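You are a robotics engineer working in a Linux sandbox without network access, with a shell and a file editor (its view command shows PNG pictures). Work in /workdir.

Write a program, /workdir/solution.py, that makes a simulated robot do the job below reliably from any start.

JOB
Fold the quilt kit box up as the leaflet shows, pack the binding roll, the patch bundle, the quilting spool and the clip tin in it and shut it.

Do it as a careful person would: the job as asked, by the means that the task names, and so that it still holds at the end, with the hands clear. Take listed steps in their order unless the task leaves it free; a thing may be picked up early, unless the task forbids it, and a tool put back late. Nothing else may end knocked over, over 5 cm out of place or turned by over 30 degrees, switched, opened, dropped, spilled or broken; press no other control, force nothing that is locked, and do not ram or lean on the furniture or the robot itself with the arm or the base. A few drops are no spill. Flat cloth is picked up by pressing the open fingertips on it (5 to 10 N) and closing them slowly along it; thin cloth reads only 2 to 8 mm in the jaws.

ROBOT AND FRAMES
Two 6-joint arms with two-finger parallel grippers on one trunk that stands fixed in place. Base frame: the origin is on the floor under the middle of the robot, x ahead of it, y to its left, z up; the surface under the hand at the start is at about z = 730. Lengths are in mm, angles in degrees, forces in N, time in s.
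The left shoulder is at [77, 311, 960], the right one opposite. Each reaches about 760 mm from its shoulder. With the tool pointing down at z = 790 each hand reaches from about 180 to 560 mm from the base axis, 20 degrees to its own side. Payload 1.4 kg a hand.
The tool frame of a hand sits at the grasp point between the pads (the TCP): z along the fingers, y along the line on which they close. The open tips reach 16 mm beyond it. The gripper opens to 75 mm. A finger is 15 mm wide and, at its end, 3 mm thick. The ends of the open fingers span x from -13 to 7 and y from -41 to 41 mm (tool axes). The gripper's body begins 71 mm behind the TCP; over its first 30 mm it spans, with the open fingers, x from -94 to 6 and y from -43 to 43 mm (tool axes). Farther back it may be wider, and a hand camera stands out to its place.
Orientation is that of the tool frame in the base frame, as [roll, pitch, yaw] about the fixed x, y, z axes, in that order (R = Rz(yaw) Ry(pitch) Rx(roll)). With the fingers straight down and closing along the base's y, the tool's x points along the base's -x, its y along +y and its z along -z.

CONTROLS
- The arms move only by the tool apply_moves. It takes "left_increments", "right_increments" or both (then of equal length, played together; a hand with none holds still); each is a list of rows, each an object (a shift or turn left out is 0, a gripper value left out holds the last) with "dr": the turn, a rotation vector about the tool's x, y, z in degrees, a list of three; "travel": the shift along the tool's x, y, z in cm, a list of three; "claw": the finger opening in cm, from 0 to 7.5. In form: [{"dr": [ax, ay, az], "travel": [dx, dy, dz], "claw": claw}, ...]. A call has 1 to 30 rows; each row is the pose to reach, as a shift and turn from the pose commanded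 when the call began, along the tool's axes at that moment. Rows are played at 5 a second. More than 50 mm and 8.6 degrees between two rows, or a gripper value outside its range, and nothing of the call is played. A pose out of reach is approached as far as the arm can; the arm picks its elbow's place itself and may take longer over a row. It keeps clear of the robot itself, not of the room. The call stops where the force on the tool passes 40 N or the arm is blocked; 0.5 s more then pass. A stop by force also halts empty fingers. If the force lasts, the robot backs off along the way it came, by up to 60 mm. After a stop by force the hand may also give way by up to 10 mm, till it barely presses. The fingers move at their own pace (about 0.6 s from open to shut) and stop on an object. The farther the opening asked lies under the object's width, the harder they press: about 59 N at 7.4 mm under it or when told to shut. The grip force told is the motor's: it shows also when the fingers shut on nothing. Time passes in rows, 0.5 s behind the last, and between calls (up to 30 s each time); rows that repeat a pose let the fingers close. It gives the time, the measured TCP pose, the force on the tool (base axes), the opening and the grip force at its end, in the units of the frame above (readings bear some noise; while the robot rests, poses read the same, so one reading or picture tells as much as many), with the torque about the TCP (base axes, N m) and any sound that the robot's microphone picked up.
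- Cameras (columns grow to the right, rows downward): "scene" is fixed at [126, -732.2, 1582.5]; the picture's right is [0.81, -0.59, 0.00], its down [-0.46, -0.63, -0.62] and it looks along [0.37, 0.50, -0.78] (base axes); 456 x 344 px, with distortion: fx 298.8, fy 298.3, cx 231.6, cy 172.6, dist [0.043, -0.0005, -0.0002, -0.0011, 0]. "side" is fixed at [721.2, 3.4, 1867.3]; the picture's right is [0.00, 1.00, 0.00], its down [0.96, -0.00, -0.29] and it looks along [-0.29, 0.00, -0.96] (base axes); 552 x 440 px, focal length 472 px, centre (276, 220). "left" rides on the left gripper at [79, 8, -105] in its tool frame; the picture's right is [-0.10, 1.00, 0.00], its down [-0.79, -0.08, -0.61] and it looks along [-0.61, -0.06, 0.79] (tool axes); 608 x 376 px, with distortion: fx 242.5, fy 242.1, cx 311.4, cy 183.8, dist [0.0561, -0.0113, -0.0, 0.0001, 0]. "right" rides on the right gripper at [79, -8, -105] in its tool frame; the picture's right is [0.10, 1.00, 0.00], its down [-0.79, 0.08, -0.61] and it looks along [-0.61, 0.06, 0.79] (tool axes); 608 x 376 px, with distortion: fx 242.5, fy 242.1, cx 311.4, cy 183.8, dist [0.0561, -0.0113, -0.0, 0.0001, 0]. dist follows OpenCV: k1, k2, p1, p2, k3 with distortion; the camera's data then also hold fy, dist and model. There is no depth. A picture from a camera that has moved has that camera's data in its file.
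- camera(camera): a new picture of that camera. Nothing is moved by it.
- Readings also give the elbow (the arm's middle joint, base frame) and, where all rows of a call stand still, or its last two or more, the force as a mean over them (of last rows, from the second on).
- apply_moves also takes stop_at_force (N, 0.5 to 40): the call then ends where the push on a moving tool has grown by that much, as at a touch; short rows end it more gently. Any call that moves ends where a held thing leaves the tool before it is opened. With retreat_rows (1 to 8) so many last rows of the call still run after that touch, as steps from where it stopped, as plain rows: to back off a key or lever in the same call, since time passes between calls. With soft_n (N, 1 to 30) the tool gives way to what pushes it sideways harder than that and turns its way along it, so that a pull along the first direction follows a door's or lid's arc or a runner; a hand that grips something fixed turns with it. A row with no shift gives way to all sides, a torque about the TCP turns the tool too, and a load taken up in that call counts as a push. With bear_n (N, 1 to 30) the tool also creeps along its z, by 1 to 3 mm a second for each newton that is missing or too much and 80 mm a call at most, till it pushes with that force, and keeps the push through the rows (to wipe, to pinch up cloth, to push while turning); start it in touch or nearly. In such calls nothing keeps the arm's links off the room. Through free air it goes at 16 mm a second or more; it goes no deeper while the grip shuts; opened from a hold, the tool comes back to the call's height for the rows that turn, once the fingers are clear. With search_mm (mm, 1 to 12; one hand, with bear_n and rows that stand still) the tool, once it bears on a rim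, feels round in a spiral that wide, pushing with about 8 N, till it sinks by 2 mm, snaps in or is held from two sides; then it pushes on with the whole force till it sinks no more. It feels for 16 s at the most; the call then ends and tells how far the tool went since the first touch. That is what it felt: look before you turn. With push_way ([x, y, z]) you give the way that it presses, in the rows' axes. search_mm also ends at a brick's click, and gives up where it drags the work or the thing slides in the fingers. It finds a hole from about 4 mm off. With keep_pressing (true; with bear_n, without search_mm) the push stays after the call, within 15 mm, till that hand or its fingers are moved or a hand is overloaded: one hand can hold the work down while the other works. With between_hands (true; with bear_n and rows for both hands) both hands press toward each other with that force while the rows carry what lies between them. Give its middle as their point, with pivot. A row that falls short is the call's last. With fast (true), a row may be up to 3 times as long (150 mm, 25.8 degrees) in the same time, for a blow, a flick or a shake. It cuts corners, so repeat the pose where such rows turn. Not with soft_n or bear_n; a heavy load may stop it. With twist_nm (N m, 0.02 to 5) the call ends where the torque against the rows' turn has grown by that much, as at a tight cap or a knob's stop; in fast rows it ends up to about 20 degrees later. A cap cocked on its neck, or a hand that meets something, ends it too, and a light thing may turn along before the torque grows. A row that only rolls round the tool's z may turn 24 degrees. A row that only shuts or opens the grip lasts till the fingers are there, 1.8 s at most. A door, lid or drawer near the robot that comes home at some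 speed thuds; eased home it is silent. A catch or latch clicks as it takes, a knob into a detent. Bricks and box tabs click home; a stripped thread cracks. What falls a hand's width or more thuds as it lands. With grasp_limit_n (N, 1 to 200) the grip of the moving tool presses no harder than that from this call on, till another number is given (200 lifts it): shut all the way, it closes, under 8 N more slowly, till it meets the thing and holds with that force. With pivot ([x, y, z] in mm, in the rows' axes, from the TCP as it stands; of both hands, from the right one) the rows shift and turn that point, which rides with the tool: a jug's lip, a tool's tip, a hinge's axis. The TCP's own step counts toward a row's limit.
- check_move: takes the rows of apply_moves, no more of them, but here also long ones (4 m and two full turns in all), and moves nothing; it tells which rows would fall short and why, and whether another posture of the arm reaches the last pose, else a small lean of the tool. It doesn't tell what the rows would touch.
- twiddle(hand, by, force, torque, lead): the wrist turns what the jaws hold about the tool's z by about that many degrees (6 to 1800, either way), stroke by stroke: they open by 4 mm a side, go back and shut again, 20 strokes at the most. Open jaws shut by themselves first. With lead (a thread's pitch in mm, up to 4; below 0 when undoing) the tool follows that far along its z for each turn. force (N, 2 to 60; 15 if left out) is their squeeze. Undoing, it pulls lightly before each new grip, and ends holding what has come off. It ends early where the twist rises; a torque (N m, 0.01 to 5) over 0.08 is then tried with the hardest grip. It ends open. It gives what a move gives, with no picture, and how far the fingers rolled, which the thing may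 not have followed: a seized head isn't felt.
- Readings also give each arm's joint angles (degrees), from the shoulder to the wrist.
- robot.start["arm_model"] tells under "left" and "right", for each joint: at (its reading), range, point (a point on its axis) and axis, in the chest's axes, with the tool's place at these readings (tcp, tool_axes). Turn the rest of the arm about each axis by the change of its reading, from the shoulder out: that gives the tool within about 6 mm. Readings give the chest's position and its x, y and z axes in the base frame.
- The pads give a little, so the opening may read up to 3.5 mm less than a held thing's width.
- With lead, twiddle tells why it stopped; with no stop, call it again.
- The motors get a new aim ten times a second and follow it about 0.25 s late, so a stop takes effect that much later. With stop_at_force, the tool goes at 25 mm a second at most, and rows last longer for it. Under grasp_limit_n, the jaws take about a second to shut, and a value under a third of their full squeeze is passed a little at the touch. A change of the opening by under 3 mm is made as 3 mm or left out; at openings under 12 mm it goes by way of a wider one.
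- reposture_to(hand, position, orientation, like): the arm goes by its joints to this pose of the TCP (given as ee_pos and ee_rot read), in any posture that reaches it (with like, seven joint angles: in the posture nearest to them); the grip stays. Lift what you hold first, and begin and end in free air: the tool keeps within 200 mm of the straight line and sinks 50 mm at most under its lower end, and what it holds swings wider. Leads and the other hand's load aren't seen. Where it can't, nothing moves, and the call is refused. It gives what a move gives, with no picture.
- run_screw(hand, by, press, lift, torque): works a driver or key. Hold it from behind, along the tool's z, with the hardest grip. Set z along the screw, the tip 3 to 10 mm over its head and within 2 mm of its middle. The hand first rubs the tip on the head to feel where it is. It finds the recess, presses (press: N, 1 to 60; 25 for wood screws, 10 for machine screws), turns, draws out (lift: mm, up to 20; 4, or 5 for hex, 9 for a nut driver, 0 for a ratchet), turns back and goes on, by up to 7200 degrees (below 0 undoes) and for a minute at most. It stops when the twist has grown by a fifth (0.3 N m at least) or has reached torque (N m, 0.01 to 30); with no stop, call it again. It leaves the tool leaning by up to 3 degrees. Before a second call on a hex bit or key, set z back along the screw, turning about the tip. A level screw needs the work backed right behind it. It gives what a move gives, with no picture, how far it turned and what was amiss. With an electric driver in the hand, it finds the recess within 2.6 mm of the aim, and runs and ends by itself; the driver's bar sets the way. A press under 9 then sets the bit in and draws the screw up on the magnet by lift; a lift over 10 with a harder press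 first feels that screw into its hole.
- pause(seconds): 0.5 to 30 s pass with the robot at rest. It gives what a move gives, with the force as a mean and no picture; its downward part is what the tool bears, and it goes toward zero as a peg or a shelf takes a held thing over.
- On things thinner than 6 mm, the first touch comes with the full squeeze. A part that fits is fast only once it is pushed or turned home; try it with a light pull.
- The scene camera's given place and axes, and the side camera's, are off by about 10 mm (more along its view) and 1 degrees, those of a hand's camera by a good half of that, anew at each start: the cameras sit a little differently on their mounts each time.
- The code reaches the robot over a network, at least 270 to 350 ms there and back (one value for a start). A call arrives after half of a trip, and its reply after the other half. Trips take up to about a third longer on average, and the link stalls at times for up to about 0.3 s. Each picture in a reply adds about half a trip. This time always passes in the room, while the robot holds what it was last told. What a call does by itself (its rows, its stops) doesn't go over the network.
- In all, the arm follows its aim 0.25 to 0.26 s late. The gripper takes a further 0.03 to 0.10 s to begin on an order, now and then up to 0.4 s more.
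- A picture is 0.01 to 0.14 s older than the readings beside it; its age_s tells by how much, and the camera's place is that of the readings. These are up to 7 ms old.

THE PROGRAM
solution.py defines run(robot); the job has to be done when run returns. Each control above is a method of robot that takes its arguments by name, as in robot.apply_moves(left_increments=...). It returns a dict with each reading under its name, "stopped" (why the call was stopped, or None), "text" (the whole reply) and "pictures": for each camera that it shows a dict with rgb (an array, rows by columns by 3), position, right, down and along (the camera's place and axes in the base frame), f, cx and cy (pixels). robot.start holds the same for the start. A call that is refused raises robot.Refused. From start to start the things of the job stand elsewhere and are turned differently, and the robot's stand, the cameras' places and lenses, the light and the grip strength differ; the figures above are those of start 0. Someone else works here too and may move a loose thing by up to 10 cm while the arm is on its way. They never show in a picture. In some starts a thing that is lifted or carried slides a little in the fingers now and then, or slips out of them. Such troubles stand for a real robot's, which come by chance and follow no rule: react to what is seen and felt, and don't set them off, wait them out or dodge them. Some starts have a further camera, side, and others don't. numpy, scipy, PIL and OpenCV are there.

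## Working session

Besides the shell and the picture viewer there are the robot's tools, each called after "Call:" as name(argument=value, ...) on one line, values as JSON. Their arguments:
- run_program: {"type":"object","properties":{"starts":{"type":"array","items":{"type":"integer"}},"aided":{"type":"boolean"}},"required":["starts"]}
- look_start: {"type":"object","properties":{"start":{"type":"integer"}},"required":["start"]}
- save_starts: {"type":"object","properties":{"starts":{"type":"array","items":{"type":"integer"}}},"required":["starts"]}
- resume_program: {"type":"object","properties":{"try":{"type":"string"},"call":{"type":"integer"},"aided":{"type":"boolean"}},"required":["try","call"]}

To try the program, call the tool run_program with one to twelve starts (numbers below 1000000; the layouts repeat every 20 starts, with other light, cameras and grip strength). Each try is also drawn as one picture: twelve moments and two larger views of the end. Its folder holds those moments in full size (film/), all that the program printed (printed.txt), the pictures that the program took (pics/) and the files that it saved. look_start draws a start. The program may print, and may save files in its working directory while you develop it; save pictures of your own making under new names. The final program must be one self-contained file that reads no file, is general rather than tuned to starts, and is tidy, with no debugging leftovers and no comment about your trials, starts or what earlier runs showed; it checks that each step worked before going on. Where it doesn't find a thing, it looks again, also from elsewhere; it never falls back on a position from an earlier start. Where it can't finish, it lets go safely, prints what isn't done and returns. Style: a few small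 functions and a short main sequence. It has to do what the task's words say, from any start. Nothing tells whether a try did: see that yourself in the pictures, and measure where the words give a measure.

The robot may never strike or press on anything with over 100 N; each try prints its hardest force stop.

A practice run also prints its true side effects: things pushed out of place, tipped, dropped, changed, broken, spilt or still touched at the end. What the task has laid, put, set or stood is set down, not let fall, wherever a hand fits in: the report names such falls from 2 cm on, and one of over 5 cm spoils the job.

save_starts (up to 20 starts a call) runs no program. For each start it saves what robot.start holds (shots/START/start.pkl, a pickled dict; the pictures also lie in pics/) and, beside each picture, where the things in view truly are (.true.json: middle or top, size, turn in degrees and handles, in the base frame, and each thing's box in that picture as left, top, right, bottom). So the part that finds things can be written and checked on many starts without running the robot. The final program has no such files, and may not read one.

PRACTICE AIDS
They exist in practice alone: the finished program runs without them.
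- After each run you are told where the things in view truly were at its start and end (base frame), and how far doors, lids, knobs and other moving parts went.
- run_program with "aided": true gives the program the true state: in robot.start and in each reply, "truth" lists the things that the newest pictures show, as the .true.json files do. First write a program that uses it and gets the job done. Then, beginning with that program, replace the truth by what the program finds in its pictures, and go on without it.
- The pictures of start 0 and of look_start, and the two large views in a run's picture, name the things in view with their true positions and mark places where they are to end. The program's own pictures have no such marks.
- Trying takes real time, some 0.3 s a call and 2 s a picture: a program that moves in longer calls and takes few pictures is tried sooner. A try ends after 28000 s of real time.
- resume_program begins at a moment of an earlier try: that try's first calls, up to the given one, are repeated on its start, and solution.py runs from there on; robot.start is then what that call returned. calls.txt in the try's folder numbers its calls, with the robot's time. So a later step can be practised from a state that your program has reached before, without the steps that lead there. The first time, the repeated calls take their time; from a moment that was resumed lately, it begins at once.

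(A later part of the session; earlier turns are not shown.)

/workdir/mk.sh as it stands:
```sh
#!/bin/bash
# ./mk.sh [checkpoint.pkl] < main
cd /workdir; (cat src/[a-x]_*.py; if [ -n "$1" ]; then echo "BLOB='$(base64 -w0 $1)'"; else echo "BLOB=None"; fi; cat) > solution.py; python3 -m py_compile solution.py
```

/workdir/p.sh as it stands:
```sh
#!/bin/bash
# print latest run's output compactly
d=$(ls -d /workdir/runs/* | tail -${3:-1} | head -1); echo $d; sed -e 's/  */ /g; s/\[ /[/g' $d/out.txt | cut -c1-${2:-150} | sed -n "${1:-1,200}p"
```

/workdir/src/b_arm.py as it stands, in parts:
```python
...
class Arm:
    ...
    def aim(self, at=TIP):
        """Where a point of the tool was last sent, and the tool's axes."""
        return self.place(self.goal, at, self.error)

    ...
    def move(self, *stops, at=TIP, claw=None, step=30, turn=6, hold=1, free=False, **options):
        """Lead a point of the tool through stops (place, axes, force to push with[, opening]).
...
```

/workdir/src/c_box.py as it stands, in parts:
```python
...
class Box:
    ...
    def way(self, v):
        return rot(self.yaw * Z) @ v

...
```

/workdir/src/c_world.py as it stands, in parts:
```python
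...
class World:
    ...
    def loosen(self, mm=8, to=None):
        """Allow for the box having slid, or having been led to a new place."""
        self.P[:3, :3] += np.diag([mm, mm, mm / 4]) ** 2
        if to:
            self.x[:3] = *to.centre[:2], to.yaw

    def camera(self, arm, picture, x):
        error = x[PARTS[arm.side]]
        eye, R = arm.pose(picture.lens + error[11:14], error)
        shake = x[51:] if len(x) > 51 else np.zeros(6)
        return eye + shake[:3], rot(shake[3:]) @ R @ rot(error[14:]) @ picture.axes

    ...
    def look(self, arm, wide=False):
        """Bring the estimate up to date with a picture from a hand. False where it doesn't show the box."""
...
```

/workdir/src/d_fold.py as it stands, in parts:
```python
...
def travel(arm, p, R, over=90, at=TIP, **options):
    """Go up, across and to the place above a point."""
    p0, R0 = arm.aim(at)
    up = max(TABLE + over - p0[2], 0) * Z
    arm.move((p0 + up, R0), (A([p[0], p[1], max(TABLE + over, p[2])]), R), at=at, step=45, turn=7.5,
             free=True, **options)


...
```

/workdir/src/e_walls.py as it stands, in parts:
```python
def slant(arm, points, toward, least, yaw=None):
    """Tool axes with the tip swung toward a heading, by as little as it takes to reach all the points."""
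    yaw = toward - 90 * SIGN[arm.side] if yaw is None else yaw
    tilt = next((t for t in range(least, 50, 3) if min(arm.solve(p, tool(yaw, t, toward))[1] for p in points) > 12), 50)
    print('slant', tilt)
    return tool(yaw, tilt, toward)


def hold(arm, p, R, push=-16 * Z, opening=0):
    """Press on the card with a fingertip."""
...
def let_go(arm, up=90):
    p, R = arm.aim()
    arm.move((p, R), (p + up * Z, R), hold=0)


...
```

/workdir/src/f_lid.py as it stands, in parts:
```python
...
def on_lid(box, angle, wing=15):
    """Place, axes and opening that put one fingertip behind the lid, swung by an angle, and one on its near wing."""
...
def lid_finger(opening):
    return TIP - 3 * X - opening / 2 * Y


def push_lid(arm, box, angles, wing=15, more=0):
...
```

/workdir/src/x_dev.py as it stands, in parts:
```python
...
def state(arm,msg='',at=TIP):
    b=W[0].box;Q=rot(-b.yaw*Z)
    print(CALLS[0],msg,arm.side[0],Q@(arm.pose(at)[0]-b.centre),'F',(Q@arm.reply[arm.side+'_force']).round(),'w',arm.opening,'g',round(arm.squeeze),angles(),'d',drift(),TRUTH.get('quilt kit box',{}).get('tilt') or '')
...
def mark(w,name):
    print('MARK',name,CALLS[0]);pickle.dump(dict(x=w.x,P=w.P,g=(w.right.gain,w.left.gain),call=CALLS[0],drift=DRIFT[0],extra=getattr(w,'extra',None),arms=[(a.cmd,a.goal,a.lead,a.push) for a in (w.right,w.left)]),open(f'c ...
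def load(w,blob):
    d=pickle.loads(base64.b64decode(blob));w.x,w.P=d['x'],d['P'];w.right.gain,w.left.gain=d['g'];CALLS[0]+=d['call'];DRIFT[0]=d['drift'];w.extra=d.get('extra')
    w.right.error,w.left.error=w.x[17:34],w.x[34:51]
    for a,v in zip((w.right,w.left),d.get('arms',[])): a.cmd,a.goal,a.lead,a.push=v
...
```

```bash
cd /workdir && cat src/c_eye.py src/c_world.py src/d_fold.py
```

```text
class Picture:
    """A hand camera's picture without distortion, and how that camera is said to sit on its tool."""

    def __init__(self, data, p, R):
        self.focal, self.middle = A([data['f'], data.get('fy', data['f'])]), A([data['cx'], data['cy']]) - 0.5
        K = np.c_[np.diag([*self.focal, 1])[:, :2], [*self.middle, 1]]
        self.rgb = cv2.undistort(np.asarray(data['rgb'], np.uint8), K, A(data.get('dist', [0.0] * 5))).astype('f4')
        self.axes = Rotation.from_matrix(R.T @ np.c_[data['right'], data['down'], data['along']]).as_matrix()
        self.lens = (A(data['position']) - p) @ R

    def pixels(self, points, eye, axes):
        v = (points - eye) @ axes
        return v[..., :2] / np.maximum(v[..., 2:], 1) * self.focal + self.middle

    def colours(self, pixels):
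        return cv2.remap(self.rgb, pixels.astype('f4'), None, cv2.INTER_LINEAR)

    def kinds(self, pixels):
        """1 where pixels show card, -1 where they show the table."""
        r, g, b = np.moveaxis(self.colours(pixels), -1, 0)
        return 1 * ((abs(g - r) < 0.14 * r) & (b > 0.7 * r) & (r > 80)) - ((g > 1.2 * r) & (g > 1.04 * b) & (g > 25))

    def edges(self, pixels, normals, reach):
        """How far along its normal from each pixel the card ends, and whether it does within reach."""
        s = np.arange(-reach - 4, reach + 4.1, 0.5)
        line = self.colours(pixels[:, None] + normals[:, None] * s[:, None])
        red, inner, outer, s = line[..., 0], line[:, :-16], line[:, 16:], s[8:-8]
        drop = red[:, 6:-10] - red[:, 10:-6]
        fits = (abs(inner[..., 1] / (inner[..., 0] + 1) - 1) < 0.14) & (inner[..., 2] > 0.7 * inner[..., 0])
        fits &= (drop > 0.2 * inner[..., 0]) & (inner[..., 0] > 60) & (outer[..., 1] > 0)
        if reach > 3:
            fits &= (outer[..., 1] * inner[..., 0] > 1.2 * outer[..., 0] * inner[..., 1])
        score = drop * fits * (1 - 0.4 * abs(s) / reach)
        best, rows = score.argmax(1), np.arange(len(pixels))
        near = np.clip(best[:, None] + np.arange(-3, 4), 0, len(s) - 1)
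        weight = drop[rows[:, None], near].clip(0.01) ** 2
        return (weight * s[near]).sum(1) / weight.sum(1), (score[rows, best] > 0) & (abs(s[best]) < reach)

    def outline(self, box, eye, axes, gap):
        """The box's rim points with no card just beyond them: their numbers, pixels and outward normals."""
        points, steps = box.rims(eye)
        pixels = self.pixels(points, eye, axes)
        along = self.pixels(points + steps, eye, axes) - pixels
        normals = along[:, ::-1] * [-1, 1] / (norm(along)[:, None] + 1e-9)
        free = ((points - eye) @ axes[:, 2] > 40) & (abs(pixels - self.middle) < self.middle).all(1)
        free &= ~box.covers(eye, points + normals @ axes[:, :2].T * gap)
        return np.flatnonzero(free), pixels[free], normals[free]

    def agreement(self, box, eye, axes):
        """How many outline points the picture bears out, and how many it denies."""
        _, pixels, normals = self.outline(box, eye, axes, 8)
        if not len(pixels):
            return 0, 0
        inside, outside = self.kinds(pixels[:, None] + normals[:, None] * A([[-3], [3]])).T
        return ((inside > 0) & (outside < 0)).sum(), (inside < 0).sum()

    def search(self, box, eye, axes, turns):
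        """The place and turn, out of all on the table, at which the box's outline covers most card."""
        corner, cell = box.centre[:2] - 520, 4
        grid = np.dstack([*np.mgrid[:260, :260] * cell + corner[:, None, None], np.full((260, 260), TABLE + CARD)])
        seen = self.kinds(self.pixels(grid, eye, axes)).astype('f4')
        best = -np.inf, None
        for turn in turns:
            shape = np.zeros((200, 200), 'u1')
            for name, (R, p) in Box(box.centre, box.yaw + turn, list(box.angle.values())).frames().items():
                points = p + np.c_[SHAPES[name], SHAPES[name][:, 0] * 0] @ R.T
                points += (points - eye) * (points[:, 2:] - TABLE - CARD) / (eye[2] - points[:, 2:])
                cv2.fillPoly(shape, [np.round((points - box.centre)[:, 1::-1] / cell + 100).astype('i4')], 1)
            wide = cv2.dilate(shape, np.ones((9, 9), 'u1'))
            band = wide - cv2.erode(shape, np.ones((9, 9), 'u1'))
            score = cv2.matchTemplate(np.pad(seen, 25), (2.0 * shape - 1).astype('f4') * band, cv2.TM_CCORR)
            at = A(np.unravel_index(score.argmax(), score.shape))
            best = max(best, (score.max(), [*(corner + (at + 75) * cell), box.yaw + turn]))
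        return best[1]

    def fingertip(self, pixel):
        """The end of the dark finger that points up near a pixel, where it shows against the card."""
        u, v = np.round(pixel).astype(int)
        red = self.rgb[v - 45:v + 45, u - 40:u + 41, 0]
        finger = np.percentile(red[-8:], 10)
        count, labels, stats, _ = cv2.connectedComponentsWithStats((red < 1.45 * finger + 8).astype('u1'), connectivity=4)
        label = np.bincount(labels[-1], minlength=count + 1)[1:].argmax() + 1
        top = stats[min(label, count - 1), cv2.CC_STAT_TOP]
        columns = np.flatnonzero(labels[top] == label)
        if not (6 < top < 75 and 0 < len(columns) < 7 and 8 < columns.mean() < 72):
            return None
        left = int(columns.mean()) - 7
        patch = red[top - 5:top + 6, left:left + 16]
        ground = np.median(patch[:3])
        if patch[:3].min() < max(0.85 * ground, 2.2 * finger) or patch[:, [0, -1]].min() < 0.75 * ground:
            return None
        dark = ((ground - patch) / (ground - finger)).clip(0, 1)
        dark[dark < 0.15] = 0
        middle = dark[4:9].sum(0) @ np.arange(16) / dark[4:9].sum()
        height = dark[:, int(middle):int(middle) + 2].max(1).sum()
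        return A([u - 40 + left + middle, v - 45 + top + 5.5 - height])

    def fingertips(self, opening):
        """The ends of the wide open fingers in the tool's frame, each with its pixel."""
        ends = [A([5.6, way * 39.6, 16]) for way in (-1, 1) if opening > 74.4]
        pairs = [(end, self.fingertip(self.pixels(end, self.lens, self.axes))) for end in ends]
        return [pair for pair in pairs if pair[1] is not None]


ARM_DOUBT = A([0.6, 0.8, 0.6, 2.2, 1.5, 2.5, 8, 4, 4, 0.2, 0.5, 5, 4, 7, 0.4, 0.4, 0.4])
SHAKE = A([0.7, 0.7, 0.7, 0.12, 0.12, 0.12])
PARTS = {'right': slice(17, 34), 'left': slice(34, 51)}


class World:
    """One running estimate of the box's place, its creases' angles and the errors of both arms and their cameras."""

    def __init__(self, robot):
        self.robot, self.right, self.left = robot, Arm(robot, 'right'), Arm(robot, 'left')
        self.x = np.r_[420.0, -190, -12, np.zeros(48)]
        self.P = np.diag(np.r_[100, 100, 30, np.full(14, 0.1), ARM_DOUBT, ARM_DOUBT] ** 2)

    @property
    def box(self):
        return Box(self.x[:2], self.x[2], self.x[3:17])

    def expect(self, crease, angle, doubt=10):
        i = 3 + list(CREASES).index(crease)
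        self.x[i], self.P[i], self.P[:, i] = angle, 0, 0
        self.P[i, i] = doubt ** 2

    def loosen(self, mm=8, to=None):
        """Allow for the box having slid, or having been led to a new place."""
        self.P[:3, :3] += np.diag([mm, mm, mm / 4]) ** 2
        if to:
            self.x[:3] = *to.centre[:2], to.yaw

    def camera(self, arm, picture, x):
        error = x[PARTS[arm.side]]
        eye, R = arm.pose(picture.lens + error[11:14], error)
        shake = x[51:] if len(x) > 51 else np.zeros(6)
        return eye + shake[:3], rot(shake[3:]) @ R @ rot(error[14:]) @ picture.axes

    def fit(self, arm, picture, start, P, reaches):
        """The estimate that best joins what was known with the edges and fingertips in a picture."""
        prior, tips = np.r_[start, np.zeros(6)], picture.fingertips(arm.opening)
        x, known = prior, np.linalg.inv(block_diag(P, np.diag(SHAKE ** 2)))
        for reach in reaches:
            eye, axes = self.camera(arm, picture, x)
            index, pixels, normals = picture.outline(Box(x[:2], x[2], x[3:17]), eye, axes, 8 if reach > 3 else 1.5)
            if len(index) < 20:
                return None
            shift, found = picture.edges(pixels, normals, reach)
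            index, edges, normals = index[found], (pixels + shift[:, None] * normals)[found], normals[found]

            def misses(x):
                mount = x[PARTS[arm.side]][11:]
                points = Box(x[:2], x[2], x[3:17]).rims(eye)[0][index]
                off = picture.pixels(points, *self.camera(arm, picture, x)) - edges
                ends = [picture.pixels(p, picture.lens + mount[:3], rot(mount[3:]) @ picture.axes) - uv for p, uv in tips]
                return np.concatenate([(off * normals).sum(1), *ends])

            miss, J, scale = misses(x), np.zeros((len(edges) + 2 * len(tips), 57)), max(reach / 4, 0.8)
            for i in np.r_[:17, PARTS[arm.side], 51:57]:
                J[:, i] = (misses(x + 0.01 * np.eye(57)[i]) - miss) / 0.01
            step, weight = np.zeros(57), np.full(len(miss), 0.3 / scale ** 2)
            for _ in range(6):
                information = known + J.T * weight @ J
                step = np.linalg.solve(information, known @ (prior - x) - J.T * weight @ miss)
                weight = 1 / (scale ** 2 + (miss + J @ step) ** 2)
            x = x + step
        borne, denied = picture.agreement(Box(x[:2], x[2], x[3:17]), *self.camera(arm, picture, x))
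        return x[:51], np.linalg.inv(information)[:51, :51], borne, denied

    def look(self, arm, wide=False):
        """Bring the estimate up to date with a picture from a hand. False where it doesn't show the box."""
        picture = arm.picture()
        for anew in (False, True)[wide:]:
            x, P = self.x.copy(), self.P.copy()
            if anew:
                x[:3] = picture.search(self.box, *self.camera(arm, picture, x), range(-48, 49, 4))
                P[:3, :3] += np.diag([40, 40, 10]) ** 2
            result = self.fit(arm, picture, x, P, (36, 20, 10, 5, 3, 3))
            seen(self, arm, picture, result)
            if result and result[2] >= (30 if anew else 14) and result[3] < 0.2 * result[2]:
                self.x, self.P = result[:2]
                self.right.error, self.left.error = self.x[PARTS['right']], self.x[PARTS['left']]
                return True
        return False


WIDTH = {'side': 50.5, 'wing': 42.6, 'tuck': 43, 'inner': 46.9}


class Failed(Exception):
    """A step that could not be done."""


class Crease:
    """Tool poses about a crease that lies on the table: one finger inside it, the other beyond its flap."""

    def __init__(self, box, flap, along, hand):
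        _, point, out = CREASES[flap]
        self.out, self.hand = box.way(out), hand
        self.axis = np.cross(self.out, Z)
        self.point = box(*point) + CARD * Z + along * self.axis
        self.width = WIDTH[flap.strip('+-')]

    def axes(self, roll):
        y = self.hand * self.out
        return rot(self.axis * roll) @ np.c_[np.cross(Z, y), y, -Z]

    def inner_tip(self, opening):
        return TIP - self.hand * opening / 2 * Y

    def outer_tip(self, opening):
        return TIP + self.hand * opening / 2 * Y

    def spot(self, angle, r):
        """A point on the flap's outer face when it stands at an angle."""
        return self.point - CARD / 2 * Z + rot(self.axis * angle) @ (r * self.out - CARD / 2 * Z)

    def most_roll(self, arm, p, at, most):
        return next((roll for roll in range(most, 10, -2) if arm.solve(p, self.axes(roll), at)[1] > 3), 10)


def travel(arm, p, R, over=90, at=TIP, **options):
    """Go up, across and to the place above a point."""
    p0, R0 = arm.aim(at)
    up = max(TABLE + over - p0[2], 0) * Z
    arm.move((p0 + up, R0), (A([p[0], p[1], max(TABLE + over, p[2])]), R), at=at, step=45, turn=7.5,
             free=True, **options)


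def park(arm):
    travel(arm, A([260, -430 * SIGN[arm.side], 930]), tool(0), 170)


def survey(world, arm, views, wide=False):
    """Look at the box from several sides, which also shows how the arm and its camera are off."""
    good = 0
    for place, R in views:
        p = world.box(*place)
        p[0] = np.clip(p[0], 290, 440)
        travel(arm, p, R, 110, claw=75)
        good += world.look(arm, wide and not good)
    if good < 2:
        raise Failed('the box is not to be seen')


def aim_at(world, arm, flap, along, hand):
    """Hover over a crease with open fingers, and look till the box is found where the hand expects it."""
    for _ in range(4):
        c = Crease(world.box, flap, along, hand)
        travel(arm, c.point, c.axes(-3), 70, c.inner_tip(c.width + 11), claw=c.width + 11, grasp_limit_n=200)
        world.loosen()
        if not world.look(arm):
            find_again(world, arm)
        elif norm(Crease(world.box, flap, along, hand).point - c.point) < 20:
            return Crease(world.box, flap, along, hand)
    raise Failed('the box does not stay in sight')


def find_again(world, arm):
    for place in ((-110, 0, 200), (-60, -90 * SIGN[arm.side], 200)):
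        travel(arm, world.box(*place), tool(0), claw=75)
        if world.look(arm, True):
            return
    raise Failed('the box is not to be seen')


def pinch(arm, c, force):
    """Press one fingertip on a flap's root and close the other on its edge."""
    wide, root = c.width + 11, c.point - 4 * c.out
    arm.move((root + 8 * Z, c.axes(-3)), at=c.inner_tip(wide), step=20, free=True)
    arm.settle()
    arm.move((root, c.axes(-3)), (root, c.axes(-3), -18 * Z), at=c.inner_tip(wide), step=3)
    arm.move((root, c.axes(-3), -18 * Z - 2 * c.out), at=c.inner_tip(c.width), claw=c.width - 24, hold=6,
             grasp_limit_n=force)
    state(arm, 'pinch', c.inner_tip(arm.opening))


def tip_up(arm, c, most):
    """Roll the hand about the pinched flap's root, and let the flap go."""
    wide, root, push = c.width + 11, c.point - 4 * c.out, arm.push
    for roll in np.linspace(0, c.most_roll(arm, root, c.inner_tip(arm.opening), most), 4)[1:]:
        if arm.squeeze < 2 or not arm.move((root, c.axes(roll), push), at=c.inner_tip(arm.opening), turn=3, hold=0):
            break
    state(arm, f'roll {roll:.0f}', c.inner_tip(arm.opening))
    arm.move((root, arm.aim()[1], push / 3, wide), (root + 10 * Z, c.axes(0), 0, wide), at=c.inner_tip, hold=0,
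             grasp_limit_n=200)


def clamp(arm, c, angle):
    """Shut on a half raised flap, rising so that its edge stays put on the pad."""
    deep, root = c.width * sin(angle) - 5, c.point - 2 * c.out + 4 * Z
    wide = c.width * cos(angle) + 10
    arm.move((root + 8 * Z, c.axes(0), 0, wide), at=c.inner_tip, step=20, free=True)
    arm.settle()
    arm.move((root, c.axes(0), 0, wide), (root, c.axes(0), 0, wide - 8),
             *[(root + (c.width * sin(a) - deep - 4) * Z, c.axes(0), -1 * Z, deep * cos(a) / sin(a))
               for a in np.linspace(angle + 6, 90, 8)], at=c.inner_tip, hold=4, grasp_limit_n=60)
    state(arm, f'clamp {angle:.0f}')
    return 1 < arm.opening < 6


def overbend(arm, c):
    """Bend a flap held by its faces so far that it springs back to about upright."""
    hinge = c.point - CARD / 2 * Z
    depth = (arm.pose()[0] - hinge)[2]
    at = TIP + depth * Z
    arm.move((hinge + Z, c.axes(0)), at=at, step=15, turn=3)
    state(arm, 'dragged', at)
    roll = c.most_roll(arm, hinge, at, 54)
    arm.move((hinge, c.axes(15), -3 * Z), (hinge, c.axes(roll), -4 * Z), at=at, turn=4)
    state(arm, f'bend {roll}', at)
    arm.move((c.spot(100, depth), c.axes(10), -1 * Z, 12), (c.spot(80, depth), c.axes(0), 0, 26),
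             (c.spot(80, depth) + 45 * Z, c.axes(0), 0, 26), at=c.outer_tip, hold=0)
    state(arm, 'done')


def lift_flap(world, arm, flap, along, hand, goal):
    """Tip a flap up stroke by stroke till it rests at an angle. Leaves the hand above it."""
    for _ in range(8):
        c = aim_at(world, arm, flap, along, hand)
        angle = world.box.angle[flap]
        if angle > goal:
            return c
        pinch(arm, c, 14 if angle > 3 else 11)
        tip_up(arm, c, 48 if angle > 5 else 28)
        world.expect(flap, angle + 12)
    raise Failed(f'the {flap} does not come up')


def raise_flap(world, arm, flap, along, hand, goal=None, springy=False):
    for _ in range(3):
        c = lift_flap(world, arm, flap, along, hand, 35)
        if clamp(arm, c, world.box.angle[flap]):
            world.loosen(to=goal)
            if springy:
                arm.grip(60)
                arm.move((arm.aim()[0] + 50 * Z, arm.aim()[1]))
                world.expect(flap, 48)
                return
            overbend(arm, Crease(world.box, flap, along, hand))
            world.expect(flap, 80)
            return
    raise Failed(f'the {flap} could not be gripped')


def score(world, arm, flap, along, hand, most):
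    """Press one fingertip down well inside a raised flap and lead the other over it, so that it is creased flat."""
    c = Crease(world.box, flap, along, hand)
    inside, r = c.width + 3.5, 0.72 * c.width
    travel(arm, c.point - inside * c.out, c.axes(3), 80, c.inner_tip(75), claw=75, grasp_limit_n=200)
    world.loosen()
    world.look(arm)
    c = Crease(world.box, flap, along, hand)
    root = c.point - inside * c.out

    def stop(out, up, force=22):
        return root, c.axes(atan(up, inside + out)), -force * Z, np.hypot(up, inside + out)

    arm.move((root + 8 * Z, c.axes(3)), at=c.inner_tip(75), step=20, free=True)
    arm.settle()
    arm.move((root, c.axes(3)), (root, c.axes(3), -20 * Z), at=c.inner_tip(75), step=4)
    state(arm, 'root', c.inner_tip(75))
    arm.move(stop(4, 6), stop(3, r / 2), stop(3, r), at=c.inner_tip, turn=4)
    for a in (105, 125, 140, 155, most):
        arm.move(stop(r * cos(a), r * sin(a)), at=c.inner_tip, turn=4)
        state(arm, f'score {a}', c.inner_tip(arm.opening))
    arm.move(*[stop(r * cos(a), r * sin(a), 18) for a in (150, 120, 90, 75)], at=c.inner_tip, hold=0)
    arm.move((root + 5 * Z, c.axes(25), 0, 75), (root + 65 * Z, c.axes(15), 0, 75), at=c.inner_tip)
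    state(arm, 'scored')
    world.expect(flap, 0.6 * (most - 13), 6)
```

```bash
cd /workdir && cat src/e_walls.py src/f_lid.py src/x_dev.py m_shut.txt lg.py clear.py
```

```text
def slant(arm, points, toward, least, yaw=None):
    """Tool axes with the tip swung toward a heading, by as little as it takes to reach all the points."""
    yaw = toward - 90 * SIGN[arm.side] if yaw is None else yaw
    tilt = next((t for t in range(least, 50, 3) if min(arm.solve(p, tool(yaw, t, toward))[1] for p in points) > 12), 50)
    print('slant', tilt)
    return tool(yaw, tilt, toward)


def hold(arm, p, R, push=-16 * Z, opening=0):
    """Press on the card with a fingertip."""
    at = TIP + opening / 2 * Y
    travel(arm, p, R, at=at, claw=opening, grasp_limit_n=30)
    arm.move((p + 7 * Z, R), at=at, step=25, free=True)
    arm.settle(1.5)
    arm.move((p, R), (p, R, push), at=at, step=4)
    state(arm, 'hold', at)


def let_go(arm, up=90):
    p, R = arm.aim()
    arm.move((p, R), (p + up * Z, R), hold=0)


def fold_ear(world, arm, ear, most, toward, least, yaw=None):
    """Sweep an ear round with the shut fingers, rising so that it does not scrape on the floor of the box."""
    box, (side, point, out) = world.box, CREASES[ear]
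    end, hand, middle = out[1], np.sign(point[0]), 97
    stops = [(box(hand * (middle + 42), end * 120, 16), 0), (box(hand * (middle + 15), end * 126, 16), 0)]
    for a in range(0, most + 1, 15):
        r = 46 - min(a, 120) / 25
        stops.append((box(hand * (middle - r * sin(a)), end * (82 + r * cos(a)), np.interp(a, [0, 60, 75, 120], [16, 25, 25, 15])),
                      box.way([-hand * cos(a), -end * sin(a), 0]) * min(a / 60 + 0.3, 1.5)))
    R = slant(arm, [p for p, _ in stops], toward, least, yaw)
    travel(arm, stops[0][0], R, claw=0, grasp_limit_n=30)
    arm.move((stops[0][0], R), step=20, free=True)
    arm.settle(2)
    for i in range(1, len(stops), 2):
        arm.move(*[(p, R, push) for p, push in stops[i:i + 2]], hold=0)
        state(arm, ear)
    away = box(hand * 52, end * 118, 16)
    arm.move((box(hand * 56, end * 62, 15), R), (box(hand * 52, end * 90, 15), R), (away, R), (away + 65 * Z, R))
    state(arm, 'up')
    world.expect(ear, 0.58 * (most - 13))


def straddle(arm, box, hand):
    """Press one finger on the floor of the box, and hold a side upright with the other."""
    p, R = box(hand * 42, -45, CARD), rot(box.way(20 * X)) @ tool(box.yaw + 90)
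    at = lambda opening: TIP + hand * opening / 2 * Y
    travel(arm, p, R, 80, at(75), claw=75, grasp_limit_n=200)
    arm.move((p + 7 * Z, R), at=at, step=25, free=True)
    arm.settle(2)
    arm.move((p, R), (p, R, -20 * Z), at=at, step=4)
    arm.move((p, R, -20 * Z, 56), at=at)
    state(arm, 'straddle', at(arm.opening))


def release(arm, hand):
    at = lambda opening: TIP + hand * opening / 2 * Y
    p, R = arm.aim(at(arm.opening))
    arm.move((p, R, arm.push, 72), (p, R, 0, 72), (p + 75 * Z, R, 0, 72), at=at, hold=0)


def squeeze(arm, hand, opening):
    at = lambda opening: TIP + hand * opening / 2 * Y
    arm.move((*arm.aim(at(arm.opening)), arm.push, opening), at=at)


def lead(arm, box, x, R, path, at):
    """Push along a path across the front wall: rows of y, z, the change of the load, and the opening."""
    for y, z, more_y, more_z, opening in path:
        arm.bear(box(x, y, z), R, opening, at=at, more=box.way([0, more_y, more_z]), most=16, hold=0, step=12)
        print('  want', (y, z), 'push', arm.push, end=' ')
        state(arm, '', at(arm.opening))


def roll_front(world):
    """Push the front wall up and the inner wall over it."""
    arm, box, x = world.left, world.box, -60
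    R, at = tool(10, 35, -75), lambda opening: TIP - 2 * Y
    edge = 141 + 47 * cos(box.angle['inner'])
    travel(arm, box(x, edge + 8, 8), R, claw=0, grasp_limit_n=60)
    arm.move((box(x, edge + 8, 8), R), at=at, step=20, free=True)
    arm.settle()
    state(arm, 'start', at(0))
    squeeze(world.right, 1, 74)
    lead(arm, box, x, R, [(edge - 9, 8, -1, 0.5, 0), (166, 17, -1.5, 0.5, 0), (160, 27, -0.5, 0, 0), (149, 42, 0, -0.5, 0),
                          (131, 58, 0, -0.5, 0), (110, 70, 1, -1.2, 0)], at)
    squeeze(world.right, 1, 55)
    lead(arm, box, x, tool(45, 35, -75), [(86, 74, 0.3, -1.3, 0), (68, 69, 0, -1.5, 0), (62, 62, 0.5, -2.5, 0), (60, 53, 1.5, -2, 0), (61, 46, 1.5, -1, 0), (63, 41, 1, 0, 0)], at)


def take_over(world):
    """Put the right hand's fingers astride the rolled wall, so that the left hand can leave it."""
    arm, box, x = world.right, world.box, 24
    R, at = rot(box.way(12 * Y)) @ tool(box.yaw, 16, box.yaw + 90), lambda opening: TIP + opening / 2 * Y
    release(arm, 1)
    travel(arm, box(x, 55, 90), R, at=at(47), claw=47, grasp_limit_n=200)
    arm.move((box(x, 93, 85), R), (box(x, 93, 70), R), at=at, free=True)
    arm.settle()
    state(arm, 'over', at(47))
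    lead(arm, box, x, R, [(93, 54, 0, -2, 47), (92, 42, 0, -1, 44), (90, 37, 0, 0, 40)], at)
    p, Q = world.left.pose()
    world.left.move((p + 8 * Z, Q), (p + A([0, 10, 35]), Q), (p + A([0, 60, 65]), Q), (p + A([20, 170, 100]), Q))
    state(world.left, 'left up')


def pinch_wall(arm, R):
    """Pinch the inner wall at its foot and let go while bearing down, which draws its tabs into their slots."""
    p = arm.pose()[0]
    p[2] = TABLE + 8
    arm.move((p, R, 0, 22), step=15)
    arm.move((p, R, 0, 3), hold=3)
    state(arm, 'pinched')
    p = arm.pose()[0]
    arm.move((p, R, -18 * Z))
    arm.move((p, R, -18 * Z, 16))
    state(arm, 'drawn')
    arm.move((p, R, 0, 22), (p + 70 * Z, R, 0, 22))
    return A([p[0], p[1], TABLE + 54])


def lock_front(world):
    """Close the rolled wall, and press it down till its tabs click."""
    arm, box = world.right, world.box
    R, at, clicks = tool(box.yaw), lambda opening: TIP + opening / 2 * Y, arm.clicks
    take_over(world)
    lead(arm, box, 24, R, [(86, 22, 0, 0, 33), (86, 18, 0, 0, 27), (86, 16, 0, 1, 20), (86, 15, 0, 1, 13)], at)
    arm.move((arm.pose(at(arm.opening))[0], R, 0, 3), at=at, hold=3)
    state(arm, 'shut')
    arm.move((arm.pose()[0], R, -4 * Z, 22))
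    for _ in range(4):
        ridge = pinch_wall(arm, R)
        hold(arm, ridge - box.way([20, 2, 0]), tool(box.yaw + 75), -22 * Z)
        let_go(arm, 30)
        if arm.clicks > clicks:
            return
        travel(arm, ridge, R, claw=26, grasp_limit_n=200)
        arm.move((ridge - 20 * Z, R))
    raise Failed('the front wall does not lock')


def take_wall(arm, box, x, lean):
    """Grip the doubled front wall by its faces."""
    p, R = box(x, 81, 22), tool(box.yaw, lean)
    travel(arm, p, R, claw=40, grasp_limit_n=200)
    arm.move((p, R), free=True)
    arm.settle()
    arm.move((p, R, 0, 14), (p, R, 0, 0), hold=4, grasp_limit_n=40)
    state(arm, 'wall')


def leave_wall(arm):
    arm.move((*arm.pose(), 0, 44))
    let_go(arm, 70)


def shift_box(world, goal):
    """Draw the box by its front wall to where the left hand reaches into it."""
    arm = world.right
    take_wall(arm, world.box, 0, 0)
    arm.move((goal(0, 81, 22), tool(goal.yaw)), step=12, turn=2)
    arm.settle(2)
    world.loosen(to=goal)
    state(arm, 'shifted')
    leave_wall(arm)


def flatten_ear(world, hand):
    """Squeeze a back ear against its side wall, so that it springs back no farther than the back wall's crease."""
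    arm, box = world.right, world.box
    R, at = rot(box.way(20 * X)) @ tool(box.yaw + 90), lambda opening: TIP - hand * opening / 2 * Y
    travel(arm, box(hand * 110, -122, 24), R, at=at(55), claw=55, grasp_limit_n=200)
    arm.move((box(hand * 110, -122, 24), R), at=at, free=True)
    arm.settle()
    for x, y, opening in ((110, -90, 55), (109, -68, 50), (100, -58, 32), (96, -54, 18), (95, -54, 9)):
        arm.move((box(hand * x, y, 24), R, 0, opening), at=at, step=12)
        state(arm, 'ear', at(arm.opening))
    arm.move(*[(box(hand * x, y, z), R, 0, 48) for x, y, z in ((106, -62, 24), (108, -100, 40), (108, -110, 80))], at=at)
    state(arm, 'ear', at(arm.opening))
    world.expect('back ear' + '-+'[hand > 0], 90)


def hold_ridge(world):
    """Press on the front wall with the left hand, so that the box neither slides nor tips while its lid is moved."""
    arm, box = world.left, world.box
    R = slant(arm, [box(40, 79, 54)], box.yaw - 85, 35, box.yaw)
    travel(arm, box(40, 90, 80), R, claw=9, grasp_limit_n=30)
    world.loosen(3)
    world.look(arm)
    hold(arm, world.box(40, 79, 54), R, box.way([0, -4, -16]), 9)


def raise_lid(world):
    """Swing the back wall and the lid upright by a wing, which turns between the pads."""
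    arm, box, at = world.right, world.box, TIP - 8 * Z

    def pose(angle, wing=90, r=30):
        R, p = box.frames(back=angle, lid=0, **{'wing+': wing})['wing+']
        return p + R @ [88.9 + r, -225, 0], rot(box.way((20 - 0.5 * angle) * X)) @ tool(box.yaw + 90)

    travel(arm, *pose(0), claw=34, grasp_limit_n=200)
    arm.move(pose(0), at=at, free=True)
    arm.settle()
    arm.move((*pose(0), 0, 0), at=at, hold=4, grasp_limit_n=12)
    state(arm, 'wing', at)
    for angle in range(8, 100, 11):
        arm.bear(*pose(angle), at=at, most=4, hold=0)
        state(arm, f'lid {angle}', at)
    for angle in (75, 55, 40):
        arm.move(pose(angle), at=at, hold=0)
        state(arm, f'lid {angle}', at)
    arm.grip(34)
    arm.move(pose(40, r=90), at=at)
    state(arm, 'off')
    world.expect('back', 35)
    world.expect('lid', 0, 10)


def on_lid(box, angle, wing=15):
    """Place, axes and opening that put one fingertip behind the lid, swung by an angle, and one on its near wing."""
    R, p = box.frames(back=min(angle, 88), lid=max(angle - 88, 0))['lid']
    across, down = 35.5 + 33 * cos(wing), 1.5 + 33 * sin(wing)
    lean = np.interp(angle, [30, 80, 115, 135], [8, 35, 35, 20])
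    slope, axes = max(angle, 135 - lean), rot(box.way(lean * X)) @ tool(box.yaw + 90)
    return (p + R @ [-55, -293, -CARD / 2] + box.way([0, 35 * cos(slope), -35 * sin(slope)]),
            rot(R[:, 1] * atan(down, across)) @ axes, np.hypot(across, down))


def lid_finger(opening):
    return TIP - 3 * X - opening / 2 * Y


def push_lid(arm, box, angles, wing=15, more=0):
    for angle in angles:
        stop = on_lid(box, angle, wing)
        arm.bear(*stop, at=lid_finger, most=3 if angle < 108 else 8, more=box.way(more * X), hold=0)
        state(arm, f'shut {angle:.0f} {(stop[0]-box.centre)@rot(box.yaw*Z)}', lid_finger(arm.opening))
        if angle > 120 and norm(arm.pose(lid_finger(arm.opening))[0] - stop[0]) > 14:
            raise Failed('the lid is stuck')


def shut_lid(world):
    """Push the lid over from behind, its tuck sliding down a finger of the left hand into the box."""
    arm, box = world.right, world.box
    start = box.angle['back'] + box.angle['lid']
    p, R, opening = on_lid(box, start)
    p -= box.way(20 * Y)
    travel(arm, p, R, 190, lid_finger(opening), claw=opening, grasp_limit_n=200)
    arm.move((p, R), at=lid_finger, free=True)
    push_lid(arm, box, np.linspace(start, 107, 7))
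    for wing, more in ((40, 0), (55, 1), (70, 1.3), (85, 1.3), (100, 0.5)):
        push_lid(arm, box, [110], wing, more)
    push_lid(arm, box, [116, 122, 128, 134, 140, 146, 150], 100)
    for wing, more in ((85, -2), (60, -2), (15, 0)):
        push_lid(arm, box, [151], wing, more)
    push_lid(arm, box, [155, 159, 163, 167, 171])
    p, R = world.left.aim()
    world.left.move((p, R), (p + box.way([0, 10, 10]), R), (p + box.way([0, 110, 100]), R))
    state(world.left, 'left off')
    push_lid(arm, box, [175, 180])


import pickle,base64
np.set_printoptions(precision=1,suppress=True,linewidth=170)
LOG=[];TRUTH={}
NAMES={'front wall':'front','wall top':'top','inner wall':'inner','back wall':'back','lid':'lid','lid flap':'tuck'}
for a_,b_ in (('right','-'),('left','+')): NAMES.update({a_+' side':'side'+b_,a_+' front ear':'front ear'+b_,a_+' back ear':'back ear'+b_,a_+' lid wing':'wing'+b_})
def take(o):
    for t in o.get('truth') or []: TRUTH[NAMES.get(t['name'][14:],t['name']) if t['name'].startswith('quilt kit box') else t['name']]=dict(t,time=o.get('clock',0))
def note(arm,cmd):
    o=arm.reply;take(o);LOG.append(dict(side=arm.side,cmd=cmd,goal=arm.goal,o={k:v for k,v in o.items() if k!='pictures'}))
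    ex=[l[:150] for l in o['text'].split('\n') if not l.startswith(('clock','left_','right_','chest','left joints','right joints','stops so far'))]
    if ex: print('!',CALLS[0],arm.side,ex)
def true_box():
    t=TRUTH['quilt kit box'];b=Box(t['centre'],t['yaw']%360-180);ys=[b.yaw]
    for k in CREASES:
        if k in TRUTH:
            e=TRUTH[k];b.angle[k]=e['now']
            if e['time']==t['time'] and k in('side+','side-','front','back','top','inner','lid','tuck'): ys.append((atan(e['axis'][1],e['axis'][0])-b.yaw+45)%90-45+b.yaw)
    b.yaw=np.mean(ys);return b
SAID={}
def angles():
    ch=[k for k in CREASES if k in TRUTH and abs(TRUTH[k]['now']-SAID.get(k,0))>1.5]
    for k in ch: SAID[k]=TRUTH[k]['now']
    return ' '.join(f"{k}={SAID[k]:.0f}" for k in ch)
W=[None];CALLS=[0];DRIFT=[None]
def drift():
    if 'quilt kit box' not in TRUTH: return ''
    b=true_box();return A([*(b.centre[:2]-W[0].x[:2]),b.yaw-W[0].x[2]])-(0 if DRIFT[0] is None else DRIFT[0])
def state(arm,msg='',at=TIP):
    b=W[0].box;Q=rot(-b.yaw*Z)
    print(CALLS[0],msg,arm.side[0],Q@(arm.pose(at)[0]-b.centre),'F',(Q@arm.reply[arm.side+'_force']).round(),'w',arm.opening,'g',round(arm.squeeze),angles(),'d',drift(),TRUTH.get('quilt kit box',{}).get('tilt') or '')
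def overlay(w,arm,pic,x,name):
    im=cv2.resize(pic.rgb.clip(0,255).astype('u1')[...,::-1],None,fx=2,fy=2,interpolation=cv2.INTER_CUBIC);e,a=w.camera(arm,pic,x)
    for u,v in pic.outline(Box(x[:2],x[2],x[3:17]),e,a,1.5)[1]: cv2.circle(im,(int(2*u+1),int(2*v+1)),2,(0,0,255),-1)
    cv2.imwrite(name,im)
def seen(w,arm,pic,r):
    if r is None: print(CALLS[0],'look',arm.side[0],'none');overlay(w,arm,pic,w.x,f'v{CALLS[0]:03d}.jpg');return
    overlay(w,arm,pic,r[0],f'v{CALLS[0]:03d}.jpg')
    off=' '.join(f"{k}={a:.0f}({TRUTH[k]['now']:.0f})" for k,a in zip(CREASES,r[0][3:17]) if k in TRUTH and abs(a-TRUTH[k]['now'])>3)
    old=w.x;w.x=r[0];d=drift();w.x=old
    print(CALLS[0],'look',arm.side[0],int(r[2]),int(r[3]),r[0][:3],'moved',r[0][:3]-old[:3],'d',d,off)
def zero():
    if 'quilt kit box' in TRUTH: DRIFT[0]=None;DRIFT[0]=drift()
def mark(w,name):
    print('MARK',name,CALLS[0]);pickle.dump(dict(x=w.x,P=w.P,g=(w.right.gain,w.left.gain),call=CALLS[0],drift=DRIFT[0],extra=getattr(w,'extra',None),arms=[(a.cmd,a.goal,a.lead,a.push) for a in (w.right,w.left)]),open(f'ck_{name}.pkl','wb'))
def load(w,blob):
    d=pickle.loads(base64.b64decode(blob));w.x,w.P=d['x'],d['P'];w.right.gain,w.left.gain=d['g'];CALLS[0]+=d['call'];DRIFT[0]=d['drift'];w.extra=d.get('extra')
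    w.right.error,w.left.error=w.x[17:34],w.x[34:51]
    for a,v in zip((w.right,w.left),d.get('arms',[])): a.cmd,a.goal,a.lead,a.push=v
class Counting:
    def __init__(s,r): s.r=r;s.start=r.start;s.Refused=r.Refused
    def __getattr__(s,k):
        def f(**kw):
            CALLS[0]+=1;o=getattr(s.r,k)(**kw);take(o);return o
        return f
def run(robot):
    import sys
    out=sys.stdout;sys.stdout=open('out.txt','w');take(robot.start)
    try:
        keep=Arm.restart
        if BLOB and 'arms' in pickle.loads(base64.b64decode(BLOB)): Arm.restart=lambda s:None
        W[0]=w=World(Counting(robot));Arm.restart=keep
        if BLOB: load(w,BLOB)
        main(w)
    except Failed as e: print('FAILED',e);print('FAILED',e,file=out)
    finally: pickle.dump(LOG,open('log.pkl','wb'));sys.stdout.close();sys.stdout=out
def main(w):
    R,L=w.right,w.left
    shut_lid(w);mark(w,'down')
    let_go(R,60);state(R,'up')
    travel(R,w.box(-30,-60,220),tool(0),claw=75);w.expect('back',88);w.expect('lid',85);w.loosen();w.look(R);state(R,'end')
    for i in range(3): w.robot.pause(seconds=10);w.robot.camera(camera='right');print([TRUTH[k]['now'] for k in('back','lid','tuck','wing-','wing+') if k in TRUTH],R.clicks)
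import pickle,sys,glob,numpy as np
np.set_printoptions(precision=1,suppress=True,linewidth=200)
d=sorted(glob.glob('runs/*'))[-int(sys.argv[1])];L=pickle.load(open(d+'/log.pkl','rb'));keys=sys.argv[2].split(',')
for i,e in enumerate(L):
    o=e['o'];t={x['name'][14:]:x for x in o.get('truth') or []}
    print(i,e['side'][0],round(o['clock'],1),'L',np.array(o['left_ee_pos']),np.array(o['left_force']).round(),'R',np.array(o['right_ee_pos']),np.array(o['right_force']).round(),o['right_opening'],[t[k]['now'] if k in t else None for k in keys],{k:v for k,v in o.items() if 'sound' in k or 'heard' in k})
import glob
exec(''.join(open(f).read() for f in sorted(glob.glob('/workdir/src/[a-c]_*.py'))))
from scipy.spatial import cKDTree
def cub(x0,x1,y0,y1,z0,z1,s=5):
    g=np.stack(np.meshgrid(*[np.linspace(a,b,max(2,int((b-a)/s)+2)) for a,b in((x0,x1),(y0,y1),(z0,z1))],indexing='ij'),-1)
    m=np.ones(g.shape[:3],bool);m[1:-1,1:-1,1:-1]=False
    return g[m]
def hand(side,w):
    P=[cub(-94,6,-43,43,-101,-71),cub(-85,-3,-45,45,-170,-101),cub(58,102,-22-8*SIGN[side],22-8*SIGN[side],-132,-100),cub(0,70,-15,15,-140,-115)]
    for z in np.arange(16,-70,-4.):
        xb=np.interp(-z,[-16,0,21,36,50],[-5,-18,-40,-60,-92]);t=np.interp(-z,[-16,0,20,50,62],[2,6,12,22,22])
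        for s in(1,-1): P.append(cub(xb,6,*sorted((s*w/2,s*(w/2+t))),z,z+.1))
    return np.vstack(P)
def put(side,w,p,R,at=TIP): return p+(hand(side,w)-at)@R.T
def gap(a,b):
    d,i=cKDTree(a).query(b);j=d.argmin();return round(d[j]),b[j].round().astype(int).tolist()
```

```bash
cd /workdir && ./p.sh 1,60 190; python3 - <<'E'
import json,glob
t=json.load(open(sorted(glob.glob('shots/16/pics/*scene*.true.json')+glob.glob('shots/16/*scene*.true.json'))[0]))
for e in (t if isinstance(t,list) else t.get('things',t)):
    print(json.dumps(e)[:330])
E
```

```text
/workdir/runs/079_start16
565 shut 32 [-55. -283.2 81.7] r [-53.6 -286.6 82. ] F [4. -3. 0.] w 67.9 g 0 front=90 top=89 inner=90 back=32 tuck=94 side-=90 back ear-=94 wing-=45 side+=91 back ear+=91 d [-0.8 0.5 -0.2] 
566 shut 44 [-55. -251.9 115.6] r [-51.7 -256.9 115.8] F [-2. -2. -3.] w 67.9 g 0 tuck=79 wing+=90 d [-0.8 0.5 -0.2] 
567 shut 57 [-55. -213.2 143.1] r [-51.1 -223.5 146.6] F [-0. -4. 0.] w 67.9 g 0 lid=2 tuck=77 d [-0.8 0.5 -0.2] 
568 shut 69 [-55. -168.7 162.7] r [-49.1 -175. 171.4] F [2. -4. 4.] w 67.9 g 0 lid=6 tuck=75 d [-0.8 0.5 -0.2] 
569 shut 82 [-55. -121.2 173.5] r [-60.3 -119.9 169.4] F [4. -3. 3.] w 67.9 g 0 d [-0.8 0.5 -0.2] 
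570 shut 94 [-55. -81.2 175.4] r [-57.8 -77.9 175.1] F [5. -2. 3.] w 67.9 g 0 d [-0.8 0.5 -0.2] 
571 shut 107 [-55. -51.2 170.3] r [-57.3 -52.2 169.5] F [4. -1. 2.] w 67.9 g 0 lid=15 d [-0.8 0.5 -0.2] 
572 shut 110 [-55. -45.1 168.3] r [-58.1 -46.4 166.7] F [5. -1. 2.] w 64.7 g 0 lid=18 d [-0.8 0.5 -0.2] 
573 shut 110 [-55. -45.1 168.3] r [-57. -45.2 167.2] F [4. -1. 2.] w 62.0 g 0 wing-=53 d [-0.8 0.5 -0.2] 
574 shut 110 [-55. -45.1 168.3] r [-58. -45.4 166.1] F [3. 1. 3.] w 56.2 g 1 wing-=66 d [-0.8 0.5 -0.2] 
575 shut 110 [-55. -45.1 168.3] r [-56.5 -47.7 165.4] F [2. 0. 2.] w 53.4 g 0 lid=21 wing-=77 d [1.2 -1.5 0.9] 
576 shut 110 [-55. -45.1 168.3] r [-56.5 -47. 167.2] F [-2. -4. 5.] w 45.6 g 0 lid=23 wing-=81 d [8.2 -7.5 5.5] 3
577 shut 116 [-55. -33.1 163.4] r [-54.7 -34.5 164.9] F [-3. -3. 3.] w 45.6 g 1 lid=29 d [13.2 -11.5 7.8] 5
578 shut 122 [-55. -21.7 157.3] r [-55.7 -22.7 155.1] F [-5. -8. -1.] w 45.6 g 1 lid=36 d [13.2 -11.5 7.8] 5
579 shut 128 [-55. -11. 150.] r [-54.4 -14.5 152. ] F [-7. -9. 1.] w 45.6 g 2 lid=40 wing-=84 d [13.2 -11.5 7.8] 5
580 shut 134 [-55. -1.1 141.6] r [-51.5 -19.4 149.1] F [-7. -12. 5.] w 46.0 g 4 wing-=87 d [15.2 -10.5 7.8] 2
FAILED the lid is stuck
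{"name": "quilt kit box", "centre": [431.0, -170.0, 731.0], "size": [187.0, 168.0, 3.0], "yaw": 176.0, "tilt": 0, "foot_top_z": [730.0, 733.0], "box": [206, 172, 286, 224]}
{"name": "binding roll", "centre": [299.0, 189.0, 753.0], "size": [48.0, 48.0, 30.0], "yaw": -90.0, "tilt": 0, "foot_top_z": [738.0, 768.0], "box": [166, 123, 181, 136]}
{"name": "quilt kit box inside", "top": [431.0, -172.0, 733.0], "size": [160.0, 131.0], "yaw": 176.0}
{"name": "patch bundle", "centre": [423.0, 125.0, 749.0], "size": [52.0, 53.0, 21.0], "yaw": -86.0, "tilt": 0, "foot_top_z": [738.0, 759.0], "box": [203, 126, 223, 142]}
{"name": "quilting spool", "centre": [326.0, 117.0, 755.0], "size": [32.0, 32.0, 34.0], "yaw": -90.0, "tilt": 0, "foot_top_z": [738.0, 772.0], "box": [180, 132, 191, 146]}
{"name": "clip tin", "centre": [401.0, 195.0, 747.0], "size": [43.0, 61.0, 19.0], "yaw": -93.0, "tilt": 0, "foot_top_z": [738.0, 757.0], "box": [193, 119, 211, 131]}
{"name": "quilt kit box right front ear", "centre": [321.0, -52.0, 731.0], "handles": [[327.0, -29.0, 731.0]], "moves": "turns", "axis": [1.0, -0.07, 0.0], "pivot": [318.0, -81.0, 731.0], "now": -0.0, "shut_open": [90.0, 0.0], "box": [189, 169, 205, 185]}
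{"name": "quilt kit box right side", "centre": [313.0, -161.0, 731.0], "moves": "turns", "axis": [0.07, 1.0, 0.0], "pivot": [338.0, -163.0, 731.0], "now": 0.0, "shut_open": [90.0, 0.0], "box": [190, 182, 218, 227]}
{"name": "parts board", "centre": [361.0, 157.0, 734.0], "size": [150.0, 230.0, 8.0], "yaw": -90.0, "tilt": 0, "foot_top_z": [730.0, 738.0], "box": [157, 119, 231, 155]}
{"name": "quilt kit box front wall", "centre": [439.0, -61.0, 731.0], "moves": "turns", "axis": [1.0, -0.07, 0.0], "pivot": [438.0, -86.0, 731.0], "now": -0.0, "shut_open": [90.0, 0.0], "box": [203, 161, 266, 181]}
{"name": "quilt kit box right back ear", "centre": [305.0, -270.0, 731.0], "handles": [[308.0, -292.0, 731.0]], "moves": "turns", "axis": [-1.0, 0.07, 0.0], "pivot": [306.0, -242.0, 731.0], "now": 0.0, "shut_open": [90.0, 0.0], "box": [200, 223, 221, 244]}
{"name": "quilt kit box wall top", "centre": [441.0, -33.0, 731.0], "moves": "turns", "axis": [1.0, -0.07, 0.0], "pivot": [441.0, -36.0, 731.0], "now": -0.0, "shut_open": [90.0, 0.0], "box": [204, 161, 261, 170]}
{"name": "quilt kit box inner wall", "centre": [444.0, -5.0, 731.0], "handles": [[445.0, 12.0, 731.0]], "moves": "turns", "axis": [1.0, -0.07, 0.0], "pivot": [442.0, -30.0, 731.0], "now": -0.0, "shut_open": [90.0, 0.0], "box": [202, 151, 260, 169]}
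{"name": "quilt kit box back wall", "centre": [423.0, -279.0, 731.0], "moves": "turns", "axis": [-1.0, 0.07, 0.0], "pivot": [425.0, -254.0, 731.0], "now": -0.0, "shut_open": [90.0, 0.0], "box": [218, 211, 292, 240]}
{"name": "quilt kit box right lid wing", "centre": [307.0, -378.0, 731.0], "handles": [[292.0, -388.0, 731.0]], "moves": "turns", "axis": [0.07, 1.0, 0.0], "pivot": [327.0, -376.0, 731.0], "now": 0.0, "shut_open": [90.0, 0.0], "box": [211, 242, 239, 295]}
{"name": "quilt kit box left front ear", "centre": [558.0, -69.0, 731.0], "handles": [[549.0, -46.0, 731.0]], "moves": "turns", "axis": [1.0, -0.07, 0.0], "pivot": [556.0, -98.0, 731.0], "now": -0.0, "shut_open": [90.0, 0.0], "box": [261, 158, 281, 172]}
```

```bash
cd /workdir && python3 - <<'E'
import json,glob
t=json.load(open(sorted(glob.glob('shots/16/pics/*scene*.true.json')+glob.glob('shots/16/*scene*.true.json'))[0]))
for e in (t if isinstance(t,list) else t.get('things',t))[16:]:
    print(json.dumps(e)[:300])
E
cat > /tmp/m.txt <<'EOF'
def hold_ridge(world,x=-40):
    arm, box = world.left, world.box
    R = slant(arm, [box(x, 79, 54)], box.yaw - 85, 35, box.yaw)
    travel(arm, box(x, 90, 80), R, claw=9, grasp_limit_n=30)
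    world.loosen(3)
    world.look(arm)
    hold(arm, world.box(x, 79, 54), R, box.way([0, -5, -22]), 9)
def watch(w,n=3,s=5):
    for i in range(n):
        w.robot.pause(seconds=s);w.robot.camera(camera='scene');print('  watch',[TRUTH[k]['now'] for k in('back','lid','tuck','wing-','wing+') if k in TRUTH],w.right.clicks)
def main(w):
    R,L=w.right,w.left
    hold_ridge(w);mark(w,'ridge')
    arm, box = w.right, w.box
    start = box.angle['back'] + box.angle['lid']
    p, Q, opening = on_lid(box, start)
    p -= box.way(20 * Y)
    travel(arm, p, Q, 190, lid_finger(opening), claw=opening, grasp_limit_n=200)
    arm.move((p, Q), at=lid_finger, free=True)
    push_lid(arm, box, np.linspace(start, 107, 7))
    mark(w,'up')
    for wing, more in ((40, 0), (55, 1), (70, 1.3), (85, 1.3), (100, 0.5),(105,0.5)):
        push_lid(arm, box, [110], wing, more)
    push_lid(arm, box, [116, 122, 128, 134, 140, 146, 150], 105)
    mark(w,'in')
    for wing, more in ((85, -2), (60, -2), (15, 0)):
        push_lid(arm, box, [151], wing, more)
    mark(w,'in2')
    push_lid(arm, box, [155, 159, 163, 167, 171])
    p, Q = L.aim()
    L.move((p, Q), (p + box.way([0, 10, 10]), Q), (p + box.way([0, 110, 100]), Q))
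    state(L, 'left off')
    push_lid(arm, box, [175, 180])
    mark(w,'down')
    let_go(R,60);state(R,'up');watch(w)
EOF
./mk.sh runs/078_start16/ck_lidup2.pkl < /tmp/m.txt
```

```text
(no output)
```

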